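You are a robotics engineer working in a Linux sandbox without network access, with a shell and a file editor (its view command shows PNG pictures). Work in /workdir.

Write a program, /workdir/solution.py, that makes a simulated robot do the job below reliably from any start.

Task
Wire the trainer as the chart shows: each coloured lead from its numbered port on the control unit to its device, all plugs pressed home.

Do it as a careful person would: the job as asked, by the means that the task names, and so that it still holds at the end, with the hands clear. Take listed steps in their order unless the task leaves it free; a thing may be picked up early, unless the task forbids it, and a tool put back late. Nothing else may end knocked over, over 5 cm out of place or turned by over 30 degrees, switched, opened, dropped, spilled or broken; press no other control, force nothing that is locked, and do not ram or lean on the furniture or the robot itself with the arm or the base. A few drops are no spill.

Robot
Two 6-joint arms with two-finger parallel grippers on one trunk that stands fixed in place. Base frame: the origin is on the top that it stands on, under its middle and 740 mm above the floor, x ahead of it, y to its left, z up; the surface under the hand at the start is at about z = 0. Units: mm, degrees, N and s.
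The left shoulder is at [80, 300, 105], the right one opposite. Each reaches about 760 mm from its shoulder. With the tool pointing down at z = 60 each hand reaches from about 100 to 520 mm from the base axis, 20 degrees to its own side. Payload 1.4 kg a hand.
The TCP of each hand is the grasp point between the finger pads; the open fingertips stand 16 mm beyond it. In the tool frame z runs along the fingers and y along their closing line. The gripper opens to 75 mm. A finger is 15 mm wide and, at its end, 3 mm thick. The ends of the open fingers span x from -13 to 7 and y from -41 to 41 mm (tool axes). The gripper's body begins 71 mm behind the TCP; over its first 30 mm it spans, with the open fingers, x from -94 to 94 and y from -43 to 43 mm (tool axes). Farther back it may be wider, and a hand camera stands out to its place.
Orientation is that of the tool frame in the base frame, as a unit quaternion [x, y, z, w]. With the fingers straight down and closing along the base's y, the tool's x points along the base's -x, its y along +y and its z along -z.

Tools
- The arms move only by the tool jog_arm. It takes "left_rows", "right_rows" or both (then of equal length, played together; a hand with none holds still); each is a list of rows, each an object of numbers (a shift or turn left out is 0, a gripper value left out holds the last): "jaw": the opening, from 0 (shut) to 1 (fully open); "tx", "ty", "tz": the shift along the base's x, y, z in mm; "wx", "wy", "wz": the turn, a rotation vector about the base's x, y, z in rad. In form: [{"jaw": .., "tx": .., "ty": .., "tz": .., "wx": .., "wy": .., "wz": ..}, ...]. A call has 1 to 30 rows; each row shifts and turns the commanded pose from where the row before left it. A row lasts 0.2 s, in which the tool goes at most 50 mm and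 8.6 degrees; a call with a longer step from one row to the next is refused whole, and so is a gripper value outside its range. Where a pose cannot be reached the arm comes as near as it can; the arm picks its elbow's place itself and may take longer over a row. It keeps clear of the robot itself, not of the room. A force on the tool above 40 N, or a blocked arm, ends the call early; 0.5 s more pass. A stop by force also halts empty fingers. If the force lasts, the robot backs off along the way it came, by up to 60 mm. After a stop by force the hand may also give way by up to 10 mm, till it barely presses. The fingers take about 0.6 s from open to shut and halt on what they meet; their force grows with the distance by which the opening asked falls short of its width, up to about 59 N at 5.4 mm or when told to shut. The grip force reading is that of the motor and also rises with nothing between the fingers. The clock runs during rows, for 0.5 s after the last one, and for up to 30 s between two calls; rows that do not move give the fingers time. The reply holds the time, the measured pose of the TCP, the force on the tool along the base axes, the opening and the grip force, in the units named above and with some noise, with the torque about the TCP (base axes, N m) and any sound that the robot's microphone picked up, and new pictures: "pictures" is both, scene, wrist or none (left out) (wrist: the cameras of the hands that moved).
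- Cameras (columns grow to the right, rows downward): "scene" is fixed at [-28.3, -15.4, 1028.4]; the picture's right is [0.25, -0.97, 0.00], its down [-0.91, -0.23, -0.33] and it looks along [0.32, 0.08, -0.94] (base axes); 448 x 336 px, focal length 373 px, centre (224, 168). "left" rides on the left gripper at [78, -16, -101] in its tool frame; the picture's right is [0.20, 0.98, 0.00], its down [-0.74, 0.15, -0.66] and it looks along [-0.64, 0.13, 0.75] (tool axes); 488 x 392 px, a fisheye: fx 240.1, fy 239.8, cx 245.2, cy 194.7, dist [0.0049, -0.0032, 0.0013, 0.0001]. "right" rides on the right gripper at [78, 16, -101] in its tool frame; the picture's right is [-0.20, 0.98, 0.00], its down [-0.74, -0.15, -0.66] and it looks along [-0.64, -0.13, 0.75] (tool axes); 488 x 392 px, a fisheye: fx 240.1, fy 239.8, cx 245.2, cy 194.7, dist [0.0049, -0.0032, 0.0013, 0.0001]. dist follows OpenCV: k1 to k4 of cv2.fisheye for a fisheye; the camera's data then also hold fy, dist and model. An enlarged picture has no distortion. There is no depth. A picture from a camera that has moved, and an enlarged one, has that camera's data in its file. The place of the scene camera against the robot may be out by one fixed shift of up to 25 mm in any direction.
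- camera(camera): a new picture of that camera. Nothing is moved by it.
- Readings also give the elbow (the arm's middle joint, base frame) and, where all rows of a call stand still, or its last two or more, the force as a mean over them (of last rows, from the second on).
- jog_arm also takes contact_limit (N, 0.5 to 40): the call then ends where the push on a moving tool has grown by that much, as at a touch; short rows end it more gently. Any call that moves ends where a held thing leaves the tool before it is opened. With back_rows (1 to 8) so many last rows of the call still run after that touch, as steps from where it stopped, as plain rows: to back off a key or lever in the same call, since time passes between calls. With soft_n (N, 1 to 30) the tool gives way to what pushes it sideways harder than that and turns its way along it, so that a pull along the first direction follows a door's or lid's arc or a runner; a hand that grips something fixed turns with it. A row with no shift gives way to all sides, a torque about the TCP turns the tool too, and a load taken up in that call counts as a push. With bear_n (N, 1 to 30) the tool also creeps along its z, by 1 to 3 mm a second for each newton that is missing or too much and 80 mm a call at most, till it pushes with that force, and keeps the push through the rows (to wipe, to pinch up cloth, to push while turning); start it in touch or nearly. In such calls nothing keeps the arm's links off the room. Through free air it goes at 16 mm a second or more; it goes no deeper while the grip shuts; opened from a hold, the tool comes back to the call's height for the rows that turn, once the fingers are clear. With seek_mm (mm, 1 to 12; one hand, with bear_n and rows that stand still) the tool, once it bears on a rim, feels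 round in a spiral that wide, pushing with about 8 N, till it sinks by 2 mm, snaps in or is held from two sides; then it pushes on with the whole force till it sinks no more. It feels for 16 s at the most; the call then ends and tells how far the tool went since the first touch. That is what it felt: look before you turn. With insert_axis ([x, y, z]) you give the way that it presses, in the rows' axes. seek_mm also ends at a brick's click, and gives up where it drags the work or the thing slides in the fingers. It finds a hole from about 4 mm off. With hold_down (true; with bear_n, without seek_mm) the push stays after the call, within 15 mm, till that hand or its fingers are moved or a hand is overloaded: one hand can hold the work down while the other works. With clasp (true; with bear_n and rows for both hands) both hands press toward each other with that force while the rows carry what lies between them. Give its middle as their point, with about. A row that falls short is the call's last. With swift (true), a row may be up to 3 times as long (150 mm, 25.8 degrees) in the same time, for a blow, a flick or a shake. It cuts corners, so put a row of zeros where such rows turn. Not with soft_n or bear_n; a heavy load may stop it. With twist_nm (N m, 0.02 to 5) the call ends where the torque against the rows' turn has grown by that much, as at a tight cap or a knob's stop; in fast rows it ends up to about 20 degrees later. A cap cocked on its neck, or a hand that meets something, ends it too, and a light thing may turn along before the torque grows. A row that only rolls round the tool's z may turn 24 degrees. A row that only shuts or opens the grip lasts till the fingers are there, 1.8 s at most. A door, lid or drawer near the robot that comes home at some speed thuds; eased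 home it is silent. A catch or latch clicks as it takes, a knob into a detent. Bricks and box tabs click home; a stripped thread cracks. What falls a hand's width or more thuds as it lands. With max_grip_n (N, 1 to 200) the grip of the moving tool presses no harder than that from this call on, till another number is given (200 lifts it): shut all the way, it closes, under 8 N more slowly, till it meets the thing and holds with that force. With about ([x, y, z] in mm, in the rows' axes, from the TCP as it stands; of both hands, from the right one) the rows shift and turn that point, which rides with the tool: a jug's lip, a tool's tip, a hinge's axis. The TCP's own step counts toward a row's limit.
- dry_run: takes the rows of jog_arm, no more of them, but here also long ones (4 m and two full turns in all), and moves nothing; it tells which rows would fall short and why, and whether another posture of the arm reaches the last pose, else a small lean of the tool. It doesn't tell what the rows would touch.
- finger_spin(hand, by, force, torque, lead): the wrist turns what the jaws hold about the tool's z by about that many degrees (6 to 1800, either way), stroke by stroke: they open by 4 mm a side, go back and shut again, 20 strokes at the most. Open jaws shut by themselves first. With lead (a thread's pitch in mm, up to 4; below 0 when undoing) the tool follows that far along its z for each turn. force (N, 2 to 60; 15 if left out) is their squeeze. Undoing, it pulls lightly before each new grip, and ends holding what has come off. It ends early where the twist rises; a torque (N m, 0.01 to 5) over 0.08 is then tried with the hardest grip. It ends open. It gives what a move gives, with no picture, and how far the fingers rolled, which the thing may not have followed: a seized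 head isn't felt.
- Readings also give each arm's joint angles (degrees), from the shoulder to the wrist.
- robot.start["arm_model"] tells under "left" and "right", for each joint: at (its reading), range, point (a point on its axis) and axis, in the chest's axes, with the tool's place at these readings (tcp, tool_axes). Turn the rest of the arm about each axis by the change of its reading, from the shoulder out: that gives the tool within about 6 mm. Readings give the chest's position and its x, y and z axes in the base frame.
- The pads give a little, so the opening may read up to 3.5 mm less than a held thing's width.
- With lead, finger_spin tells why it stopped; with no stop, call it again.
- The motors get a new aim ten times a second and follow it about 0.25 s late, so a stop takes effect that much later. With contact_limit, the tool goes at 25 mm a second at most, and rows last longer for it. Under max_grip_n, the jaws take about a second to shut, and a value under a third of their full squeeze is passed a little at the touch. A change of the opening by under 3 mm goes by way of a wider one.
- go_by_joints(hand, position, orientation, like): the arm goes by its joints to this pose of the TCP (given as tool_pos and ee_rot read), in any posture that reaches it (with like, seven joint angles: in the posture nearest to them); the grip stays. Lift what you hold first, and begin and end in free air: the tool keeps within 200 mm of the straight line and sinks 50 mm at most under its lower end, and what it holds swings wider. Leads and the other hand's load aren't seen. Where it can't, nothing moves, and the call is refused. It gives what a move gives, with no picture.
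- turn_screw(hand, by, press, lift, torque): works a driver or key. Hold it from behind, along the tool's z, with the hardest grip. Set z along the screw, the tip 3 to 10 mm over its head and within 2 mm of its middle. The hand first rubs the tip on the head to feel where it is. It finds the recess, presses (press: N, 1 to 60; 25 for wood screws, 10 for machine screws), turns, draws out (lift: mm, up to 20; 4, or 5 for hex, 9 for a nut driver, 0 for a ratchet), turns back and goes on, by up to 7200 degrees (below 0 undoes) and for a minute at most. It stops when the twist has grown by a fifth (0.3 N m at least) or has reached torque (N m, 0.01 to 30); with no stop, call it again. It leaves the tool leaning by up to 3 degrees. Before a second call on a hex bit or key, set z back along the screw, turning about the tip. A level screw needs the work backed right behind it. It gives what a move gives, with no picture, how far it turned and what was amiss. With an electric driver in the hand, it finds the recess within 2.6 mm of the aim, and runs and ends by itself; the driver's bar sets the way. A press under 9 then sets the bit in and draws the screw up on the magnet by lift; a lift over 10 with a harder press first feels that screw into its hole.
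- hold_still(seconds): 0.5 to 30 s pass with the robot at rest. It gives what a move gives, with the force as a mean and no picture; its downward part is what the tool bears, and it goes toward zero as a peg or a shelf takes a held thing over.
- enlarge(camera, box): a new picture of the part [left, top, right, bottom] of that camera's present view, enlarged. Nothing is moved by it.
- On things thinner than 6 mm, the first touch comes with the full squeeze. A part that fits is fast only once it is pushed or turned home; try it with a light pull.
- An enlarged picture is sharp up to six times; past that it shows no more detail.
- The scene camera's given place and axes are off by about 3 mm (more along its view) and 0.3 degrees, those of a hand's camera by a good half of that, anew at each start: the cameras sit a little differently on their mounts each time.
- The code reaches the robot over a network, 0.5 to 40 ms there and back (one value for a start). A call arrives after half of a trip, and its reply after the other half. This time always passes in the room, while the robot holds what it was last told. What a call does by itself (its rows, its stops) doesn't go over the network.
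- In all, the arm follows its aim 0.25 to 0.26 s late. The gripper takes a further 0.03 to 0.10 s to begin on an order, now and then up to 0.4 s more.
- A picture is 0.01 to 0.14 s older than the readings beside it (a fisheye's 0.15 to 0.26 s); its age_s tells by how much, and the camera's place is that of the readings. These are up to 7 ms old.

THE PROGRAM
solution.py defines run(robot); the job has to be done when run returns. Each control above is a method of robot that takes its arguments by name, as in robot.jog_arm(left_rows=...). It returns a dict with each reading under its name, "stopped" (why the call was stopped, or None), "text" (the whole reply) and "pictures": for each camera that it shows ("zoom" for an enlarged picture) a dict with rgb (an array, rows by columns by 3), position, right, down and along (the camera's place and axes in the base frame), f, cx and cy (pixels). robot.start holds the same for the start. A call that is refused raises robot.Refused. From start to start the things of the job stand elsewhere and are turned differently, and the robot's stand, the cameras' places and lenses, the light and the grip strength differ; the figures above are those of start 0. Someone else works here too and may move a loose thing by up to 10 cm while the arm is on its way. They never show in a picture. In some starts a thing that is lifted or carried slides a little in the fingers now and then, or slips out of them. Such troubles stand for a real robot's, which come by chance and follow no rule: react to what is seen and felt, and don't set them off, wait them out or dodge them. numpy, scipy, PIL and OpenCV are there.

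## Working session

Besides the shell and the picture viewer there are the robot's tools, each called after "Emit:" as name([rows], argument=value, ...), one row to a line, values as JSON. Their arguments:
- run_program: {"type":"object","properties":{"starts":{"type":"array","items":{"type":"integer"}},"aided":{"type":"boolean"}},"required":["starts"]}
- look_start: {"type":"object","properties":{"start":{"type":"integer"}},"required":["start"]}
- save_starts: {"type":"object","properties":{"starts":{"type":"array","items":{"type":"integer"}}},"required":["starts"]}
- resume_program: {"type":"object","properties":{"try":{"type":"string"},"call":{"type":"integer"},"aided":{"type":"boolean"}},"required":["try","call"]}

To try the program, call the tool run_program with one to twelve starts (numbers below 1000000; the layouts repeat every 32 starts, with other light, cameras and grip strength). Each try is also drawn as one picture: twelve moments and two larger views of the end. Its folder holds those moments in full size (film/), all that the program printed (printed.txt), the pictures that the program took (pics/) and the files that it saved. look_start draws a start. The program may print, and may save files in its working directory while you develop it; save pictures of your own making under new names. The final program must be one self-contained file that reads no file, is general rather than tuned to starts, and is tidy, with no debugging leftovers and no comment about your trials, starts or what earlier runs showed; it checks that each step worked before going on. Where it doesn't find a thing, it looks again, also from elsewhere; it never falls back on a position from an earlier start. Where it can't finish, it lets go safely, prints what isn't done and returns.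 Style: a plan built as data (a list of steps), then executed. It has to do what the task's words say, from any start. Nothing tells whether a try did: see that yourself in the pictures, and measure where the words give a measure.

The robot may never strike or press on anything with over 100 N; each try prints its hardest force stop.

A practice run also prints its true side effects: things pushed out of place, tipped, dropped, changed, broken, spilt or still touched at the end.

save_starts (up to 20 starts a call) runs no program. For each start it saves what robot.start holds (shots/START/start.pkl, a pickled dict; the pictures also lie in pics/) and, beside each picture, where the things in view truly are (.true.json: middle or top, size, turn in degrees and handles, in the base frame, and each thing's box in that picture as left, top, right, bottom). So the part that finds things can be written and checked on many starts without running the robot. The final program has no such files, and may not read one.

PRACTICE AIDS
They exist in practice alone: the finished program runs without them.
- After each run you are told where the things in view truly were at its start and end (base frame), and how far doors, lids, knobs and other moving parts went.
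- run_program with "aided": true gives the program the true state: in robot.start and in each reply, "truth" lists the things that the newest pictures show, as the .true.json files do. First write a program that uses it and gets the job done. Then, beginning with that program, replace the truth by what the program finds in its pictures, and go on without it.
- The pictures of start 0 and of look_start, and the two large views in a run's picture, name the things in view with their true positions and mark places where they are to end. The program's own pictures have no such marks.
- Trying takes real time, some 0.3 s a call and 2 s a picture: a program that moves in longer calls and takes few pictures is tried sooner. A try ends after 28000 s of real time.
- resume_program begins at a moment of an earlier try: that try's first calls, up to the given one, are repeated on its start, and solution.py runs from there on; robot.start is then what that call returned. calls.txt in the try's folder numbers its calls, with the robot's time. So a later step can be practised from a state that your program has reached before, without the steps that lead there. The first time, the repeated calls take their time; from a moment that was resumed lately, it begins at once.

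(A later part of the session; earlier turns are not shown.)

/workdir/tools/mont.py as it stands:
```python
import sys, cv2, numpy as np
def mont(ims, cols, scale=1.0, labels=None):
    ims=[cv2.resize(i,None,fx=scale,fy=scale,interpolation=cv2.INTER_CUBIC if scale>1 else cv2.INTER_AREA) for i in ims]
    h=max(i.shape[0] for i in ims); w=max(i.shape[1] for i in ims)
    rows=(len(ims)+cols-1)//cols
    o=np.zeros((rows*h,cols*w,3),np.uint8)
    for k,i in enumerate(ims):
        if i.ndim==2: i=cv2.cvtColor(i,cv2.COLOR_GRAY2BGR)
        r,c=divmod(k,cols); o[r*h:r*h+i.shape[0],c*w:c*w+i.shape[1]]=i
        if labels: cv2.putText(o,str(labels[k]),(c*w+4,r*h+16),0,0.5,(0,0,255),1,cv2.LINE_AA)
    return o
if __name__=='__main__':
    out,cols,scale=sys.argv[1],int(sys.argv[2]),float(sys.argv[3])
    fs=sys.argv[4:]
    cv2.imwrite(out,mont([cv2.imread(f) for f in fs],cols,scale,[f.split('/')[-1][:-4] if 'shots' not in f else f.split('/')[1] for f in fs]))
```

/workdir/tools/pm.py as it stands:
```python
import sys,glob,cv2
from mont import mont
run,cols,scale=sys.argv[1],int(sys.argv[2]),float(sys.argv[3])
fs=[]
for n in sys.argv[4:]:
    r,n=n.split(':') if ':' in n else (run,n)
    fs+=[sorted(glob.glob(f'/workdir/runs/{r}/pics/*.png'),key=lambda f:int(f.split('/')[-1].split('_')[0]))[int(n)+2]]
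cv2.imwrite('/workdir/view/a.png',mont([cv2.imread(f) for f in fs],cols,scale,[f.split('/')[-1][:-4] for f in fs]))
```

View /workdir/view/b.png

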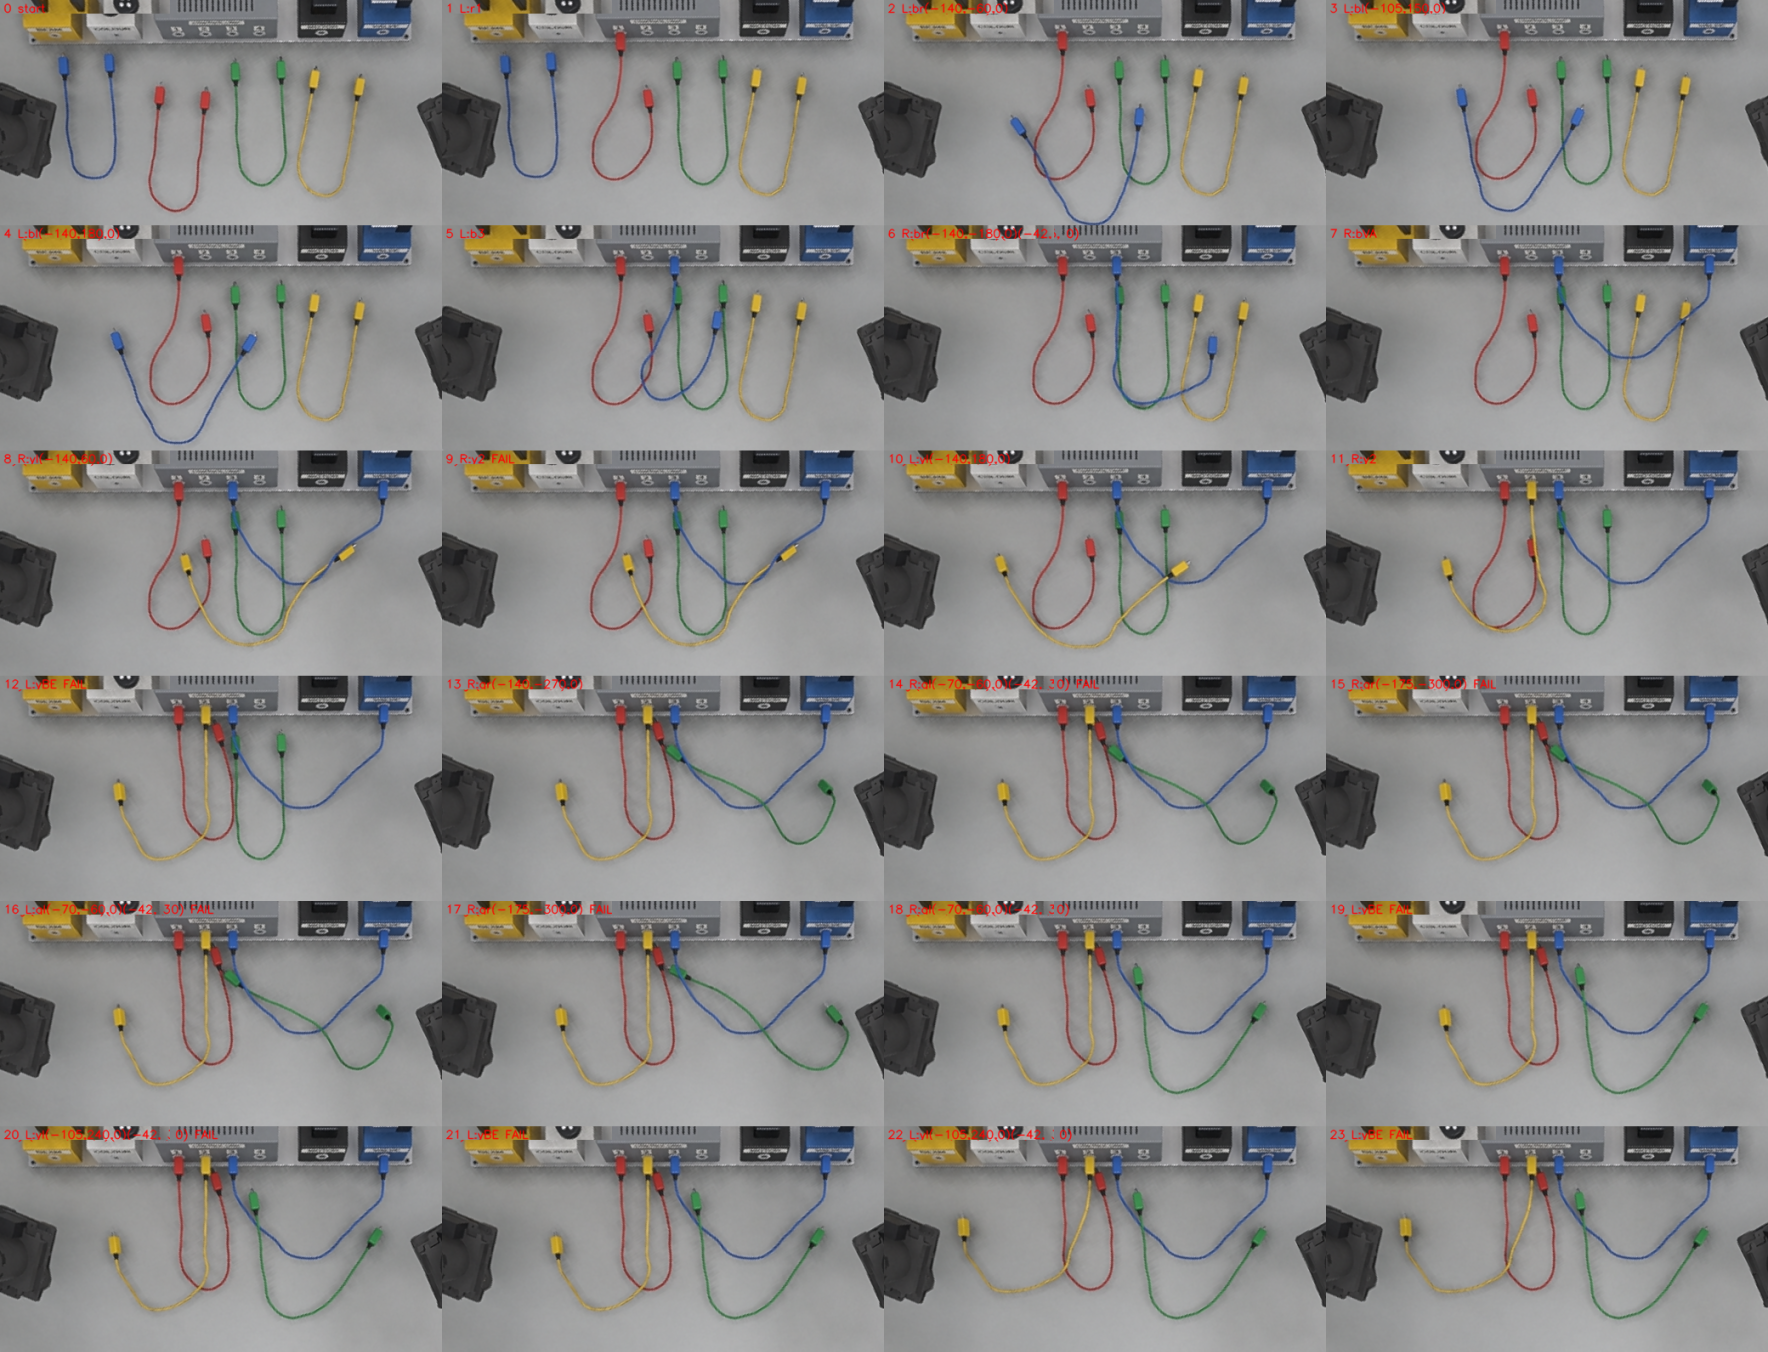

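View /workdir/view/c.png

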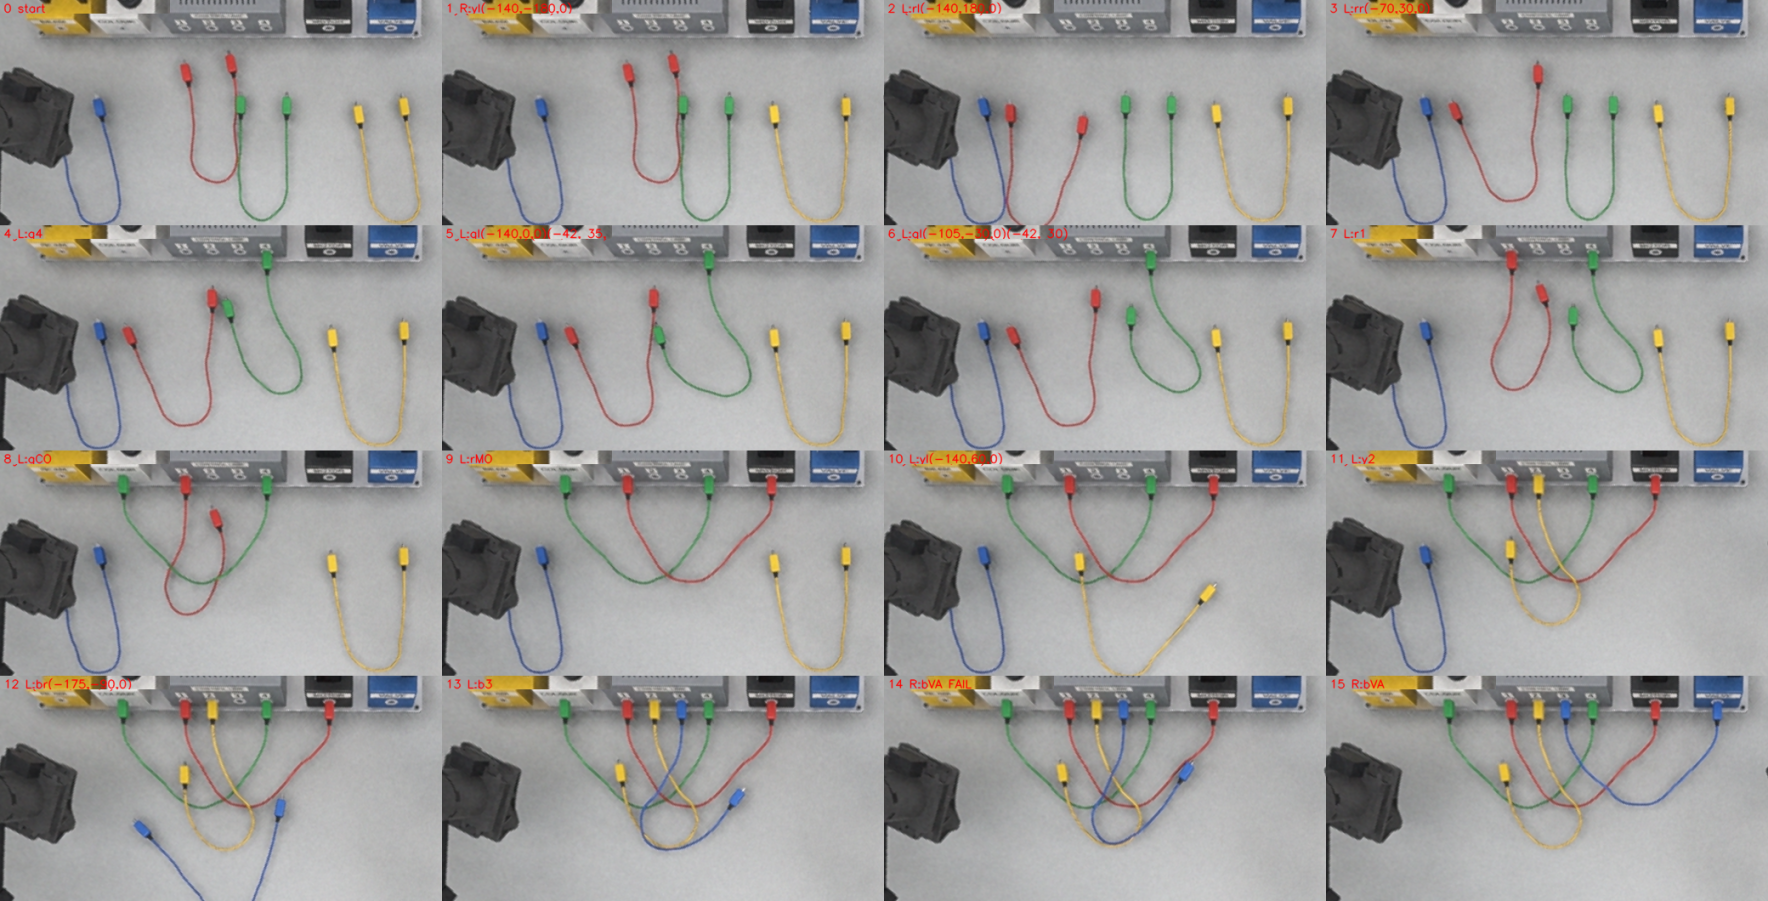

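View /workdir/view/a.png

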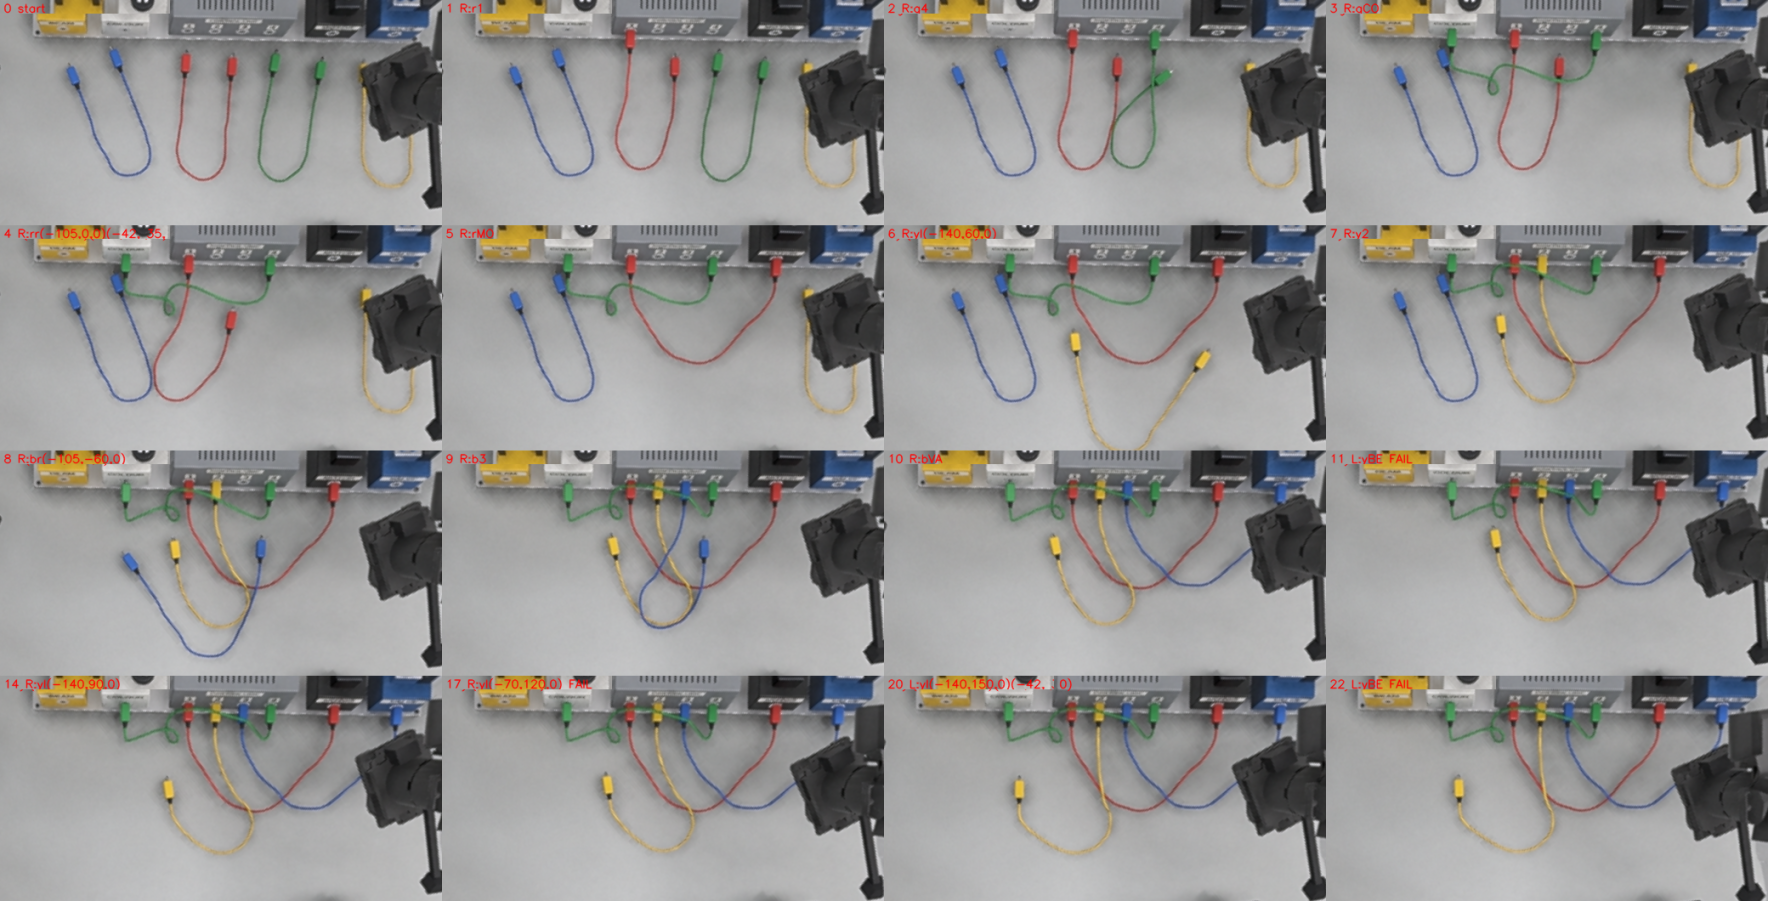

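```bash
cd /workdir && sed -n '/^STEP 13/,/^STEP 22/p' runs/033_start2/log.txt | grep -v '^PLAN\|^  survey' | cut -c1-150 | head -70; grep -A8 'STEP 14' runs/033_start6/log.txt | cut -c1-200
```

```text
STEP 13 R:gr(-140,-270,0) call 593 pic 320 t 644 real 900
    out 598 r green (-53.4,-104.7,6.5|2) -> (-54.9,-105.8,7.3|2) 0.93
    grasp 598 pic 324 (-67.8,-106.2,21.1|-178)
    jaws 603 0 14.0 (-61.3,-104.3,21.5|-179)
    held 608 tip [ -51.5 -104.4   35.4] ypr [ 1.5 -0.5 -0.9] in hand [-6.8  0.3 16.5] -0.8 sh 0.80 w 14.0 F237/0.93
    jaws 619 28.0 28.0 (-156.7,-270.0,17.2|180)
    out 630 l red (-29.0,10.0,7.5|160) -> (-33.1,7.8,7.2|31 p-5 r16) 0.54
    out 631 r red (-27.0,13.0,7.5|170) -> (-33.0,8.2,6.8|15) 0.85
    out 632 l green (-71.0,-24.0,7.5|40) -> (-69.8,-22.3,6.9|52) 0.86
    out 633 l green (-126.0,-309.0,7.5|80) -> (-130.4,-292.9,13.1|60 p25 r8) 0.95
STEP 14 R:gl(-70,-60,0)(-42, 35, 0) call 635 pic 340 t 690 real 959
    out 640 r green (-69.8,-22.3,6.9|52) -> (-69.8,-22.3,6.9|52) 0.00
  TROUBLE 640 the green plug is not where it was seen
    out 649 l red (-28.0,10.0,7.5|160) -> (-33.6,8.3,7.4|34 p-8 r16) 0.54
    out 650 r red (-28.0,12.0,7.5|-180) -> (-33.1,8.5,6.6|15) 0.91
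    out 651 l green (-126.0,-309.0,7.5|80) -> (-127.2,-302.0,8.5|58 p27 r1) 0.94
STEP 15 R:gr(-175,-300,0) call 653 pic 354 t 711 real 984
    LOOK FAILED 656 right F10/1.00 (-133.5,-308.7,53.4|-122)
    out 657 r green (-127.2,-302.0,8.5|58 p27 r1) -> (-127.2,-302.0,8.5|58 p27 r1) 0.00
  TROUBLE 657 the green plug is not where it was seen
    out 666 l red (-29.0,10.0,7.5|160) -> (-31.8,6.7,5.9|35 p-9 r18) 0.52
    out 667 r red (-26.0,13.0,7.5|170) -> (-33.0,8.4,6.5|15) 0.86
    out 668 l green (-125.0,-310.0,7.5|80) -> (-131.6,-289.1,15.1|59 p26 r11) 0.93
STEP 16 L:gl(-70,-60,0)(-42, 35, 0) call 670 pic 367 t 730 real 1009
   SHORT 671 ar as the arm can: row 12 (row 12: joint 4 at its end (1 is at the shoulder); short by 5.0 mm and 1.0 degrees) [400.5, -25.2, 55.5] [222.
  TROUBLE 671 the left arm was stopped: out of reach
    out 681 l red (-28.0,10.0,7.5|160) -> (-41.5,13.9,13.3|28 p-4 r18) 0.57
    out 682 r red (-25.0,21.0,7.5|-160) -> (-32.5,8.5,6.7|15) 0.84
    out 683 l green (-125.0,-309.0,7.5|80) -> (-133.5,-285.6,15.4|60 p26 r13) 0.95
STEP 17 R:gr(-175,-300,0) call 685 pic 377 t 750 real 1034
    out 689 r green (-133.5,-285.6,15.4|60 p26 r13) -> (-133.9,-286.0,15.0|55 p24 r3) 0.46
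    grasp 689 pic 380 (-137.5,-291.1,32.7|-125)
    jaws 694 0 0.0 (-136.0,-290.2,31.9|-125)
    jaws 696 28.0 28.0 (-137.1,-291.3,31.0|-125)
  TROUBLE 698 the fingers shut on 0.0 mm, which is not the lead alone
    out 707 l red (-34.0,10.0,7.5|-140) -> (-38.4,12.4,11.4|42 p-12 r18) 0.54
    out 708 r red (-28.0,12.0,7.5|170) -> (-33.6,7.8,7.1|15) 0.88
    out 709 r green (-136.0,-300.0,7.5|40) -> (-134.9,-298.3,6.6|39) 0.99
    out 710 l green (-61.0,-28.0,7.5|60) -> (-60.7,-27.3,6.7|63) 0.88
STEP 18 R:gl(-70,-60,0)(-42, 35, 0) call 712 pic 391 t 780 real 1067
    out 717 r green (-60.7,-27.3,6.7|63) -> (-60.6,-26.3,7.2|62) 0.95
    grasp 717 pic 395 (-82.8,-68.8,16.6|-118)
    jaws 722 0 2.5 (-81.7,-66.6,17.5|-118)
    jaws 734 28.0 28.5 (-116.5,-54.2,21.1|180)
    out 745 l red (-28.0,11.0,7.5|160) -> (-31.6,6.8,5.6|33 p-8 r16) 0.54
    out 746 r red (-27.0,14.0,7.5|170) -> (-33.2,8.2,6.7|15) 0.87
    out 747 r green (-130.0,-267.0,7.5|-40) -> (-130.7,-267.5,8.0|-33 p12 r-0) 0.99
    out 748 r green (-68.0,-57.0,7.5|10) -> (-67.1,-56.3,6.5|9) 0.99
STEP 19 L:yBE call 750 pic 409 t 822 real 1117
    out 755 l yellow (-138.5,175.8,9.6|9 p8 r-22) -> (-139.6,176.1,11.9|8 p9 r-25) 0.99
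    grasp 755 pic 413 (-150.2,174.6,27.2|-172)
    jaws 760 0 18.2 (-151.6,175.3,23.5|-172)
    jaws 762 28.0 28.2 (-151.6,175.3,23.5|-172)
  TROUBLE 764 the fingers shut on 18.2 mm, which is not the lead alone
    out 773 l red (-28.0,9.0,7.5|160) -> (-34.7,9.2,7.6|35 p-11 r14) 0.56
    out 774 r red (-27.0,14.0,7.5|170) -> (-32.8,8.1,7.2|15) 0.87
    out 775 r green (-68.0,-57.0,7.5|10) -> (-65.7,-55.9,6.6|9) 0.98
STEP 20 L:yl(-105,240,0)(-42, 35, 0) call 777 pic 423 t 850 real 1145
    out 782 l yellow (-138.5,175.8,9.6|9 p8 r-22) -> (-139.0,177.1,11.6|8 p9 r-24) 1.00
    grasp 782 pic 427 (-184.6,170.8,27.9|-172)
    jaws 787 0 2.0 (-185.6,169.6,24.7|-173)
   STOP 797 stopped in row 4 (left hand): the force on the tool passed its limit at 40 N (the readings are from after the stop); the commanded pose is
    jaws 802 28.0 28.0 (-186.0,171.7,25.8|-172)
  TROUBLE 804 the left arm was stopped: stopped in row 4 (left hand): the force on the tool passed its limit at 40 N (the readings are from after the 
    out 813 l red (-28.0,10.0,7.5|160) -> (-37.5,11.6,10.5|40 p-13 r16) 0.58
    out 814 r red (-27.0,14.0,7.5|-180) -> (-33.0,7.8,7.2|15) 0.88
    out 815 l yellow (-142.0,185.0,7.5|10) -> (-143.7,185.3,9.5|7 p1 r-18) 0.86
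    out 816 r green (-68.0,-57.0,7.5|10) -> (-65.7,-55.9,6.7|9) 0.99
STEP 21 L:yBE call 818 pic 441 t 893 real 1200
    out 823 l yellow (-143.7,185.3,9.5|7 p1 r-18) -> (-144.0,184.8,10.4|7 p1 r-26) 0.99
STEP 14 R:bVA call 621 pic 319 t 654 real 902
    out 626 r blue (-154.6,-113.5,6.2|-36) -> (-156.1,-114.5,7.5|-36) 0.96
    grasp 626 pic 323 (-166.5,-107.0,21.1|144)
    jaws 629 0 13.6 (-166.7,-107.9,21.3|144)
    held 634 tip [-157. -117.   33.] ypr [-36.1   0.5  -0.8] in hand [-3.1  0.2 18.3] 0.3 sh 0.87 w 13.6 F142/0.88
   SHORT 636 far as the arm can: row 2 (row 2: joint 4 at its end (1 is at the shoulder); short by 10.0 mm and 1.0 degrees) [225.3, 417.6, 244.7] [306.2, 17.8, 155.9]
   SHORT 637  far as the arm can: row 3 (row 3: joint 4 at its end (1 is at the shoulder); short by 5.0 mm and 2.0 degrees) [225.3, 417.6, 244.8] [307.0, 15.3, 155.6]
    639 ['heard: thud']
    jaws 639 28.0 28.0 (-186.1,-76.6,154.3|140)
```

```bash
cd /workdir && grep -n '^79[3-9]\|^ *79[3-9]' runs/033_start2/calls.txt | cut -c1-420; ls runs/033_start2 runs/033_start2/film; ls runs/033_start2/pics | grep png | sort -n | sed -n '428,440p' | tr '\n' ' '; cd tools; python3 pm.py 033_start2 4 0.9 423 426 427 430 354 355 356 340
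```

```text
793:793 867.7 s jog_arm
794:794 868.4 s jog_arm
795:795 868.5 s enlarge
796:796 868.5 s enlarge
797:797 869.9 s jog_arm
798:798 872.0 s jog_arm
799:799 873.6 s jog_arm
runs/033_start2:
calls.txt
film
film.png
log.txt
pics
printed.txt
solution.py
steps.png

runs/033_start2/film:
00_0s.png
01_57s.png
02_92s.png
03_118s.png
04_167s.png
05_237s.png
06_327s.png
07_451s.png
08_627s.png
09_736s.png
10_860s.png
11_981s.png
831_zoom.png 832_zoom.png 833_zoom.png 846_left.png 847_zoom.png 848_zoom.png 859_left.png 860_zoom.png 861_zoom.png 862_right.png 863_zoom.png 864_zoom.png 865_zoom.png 
```

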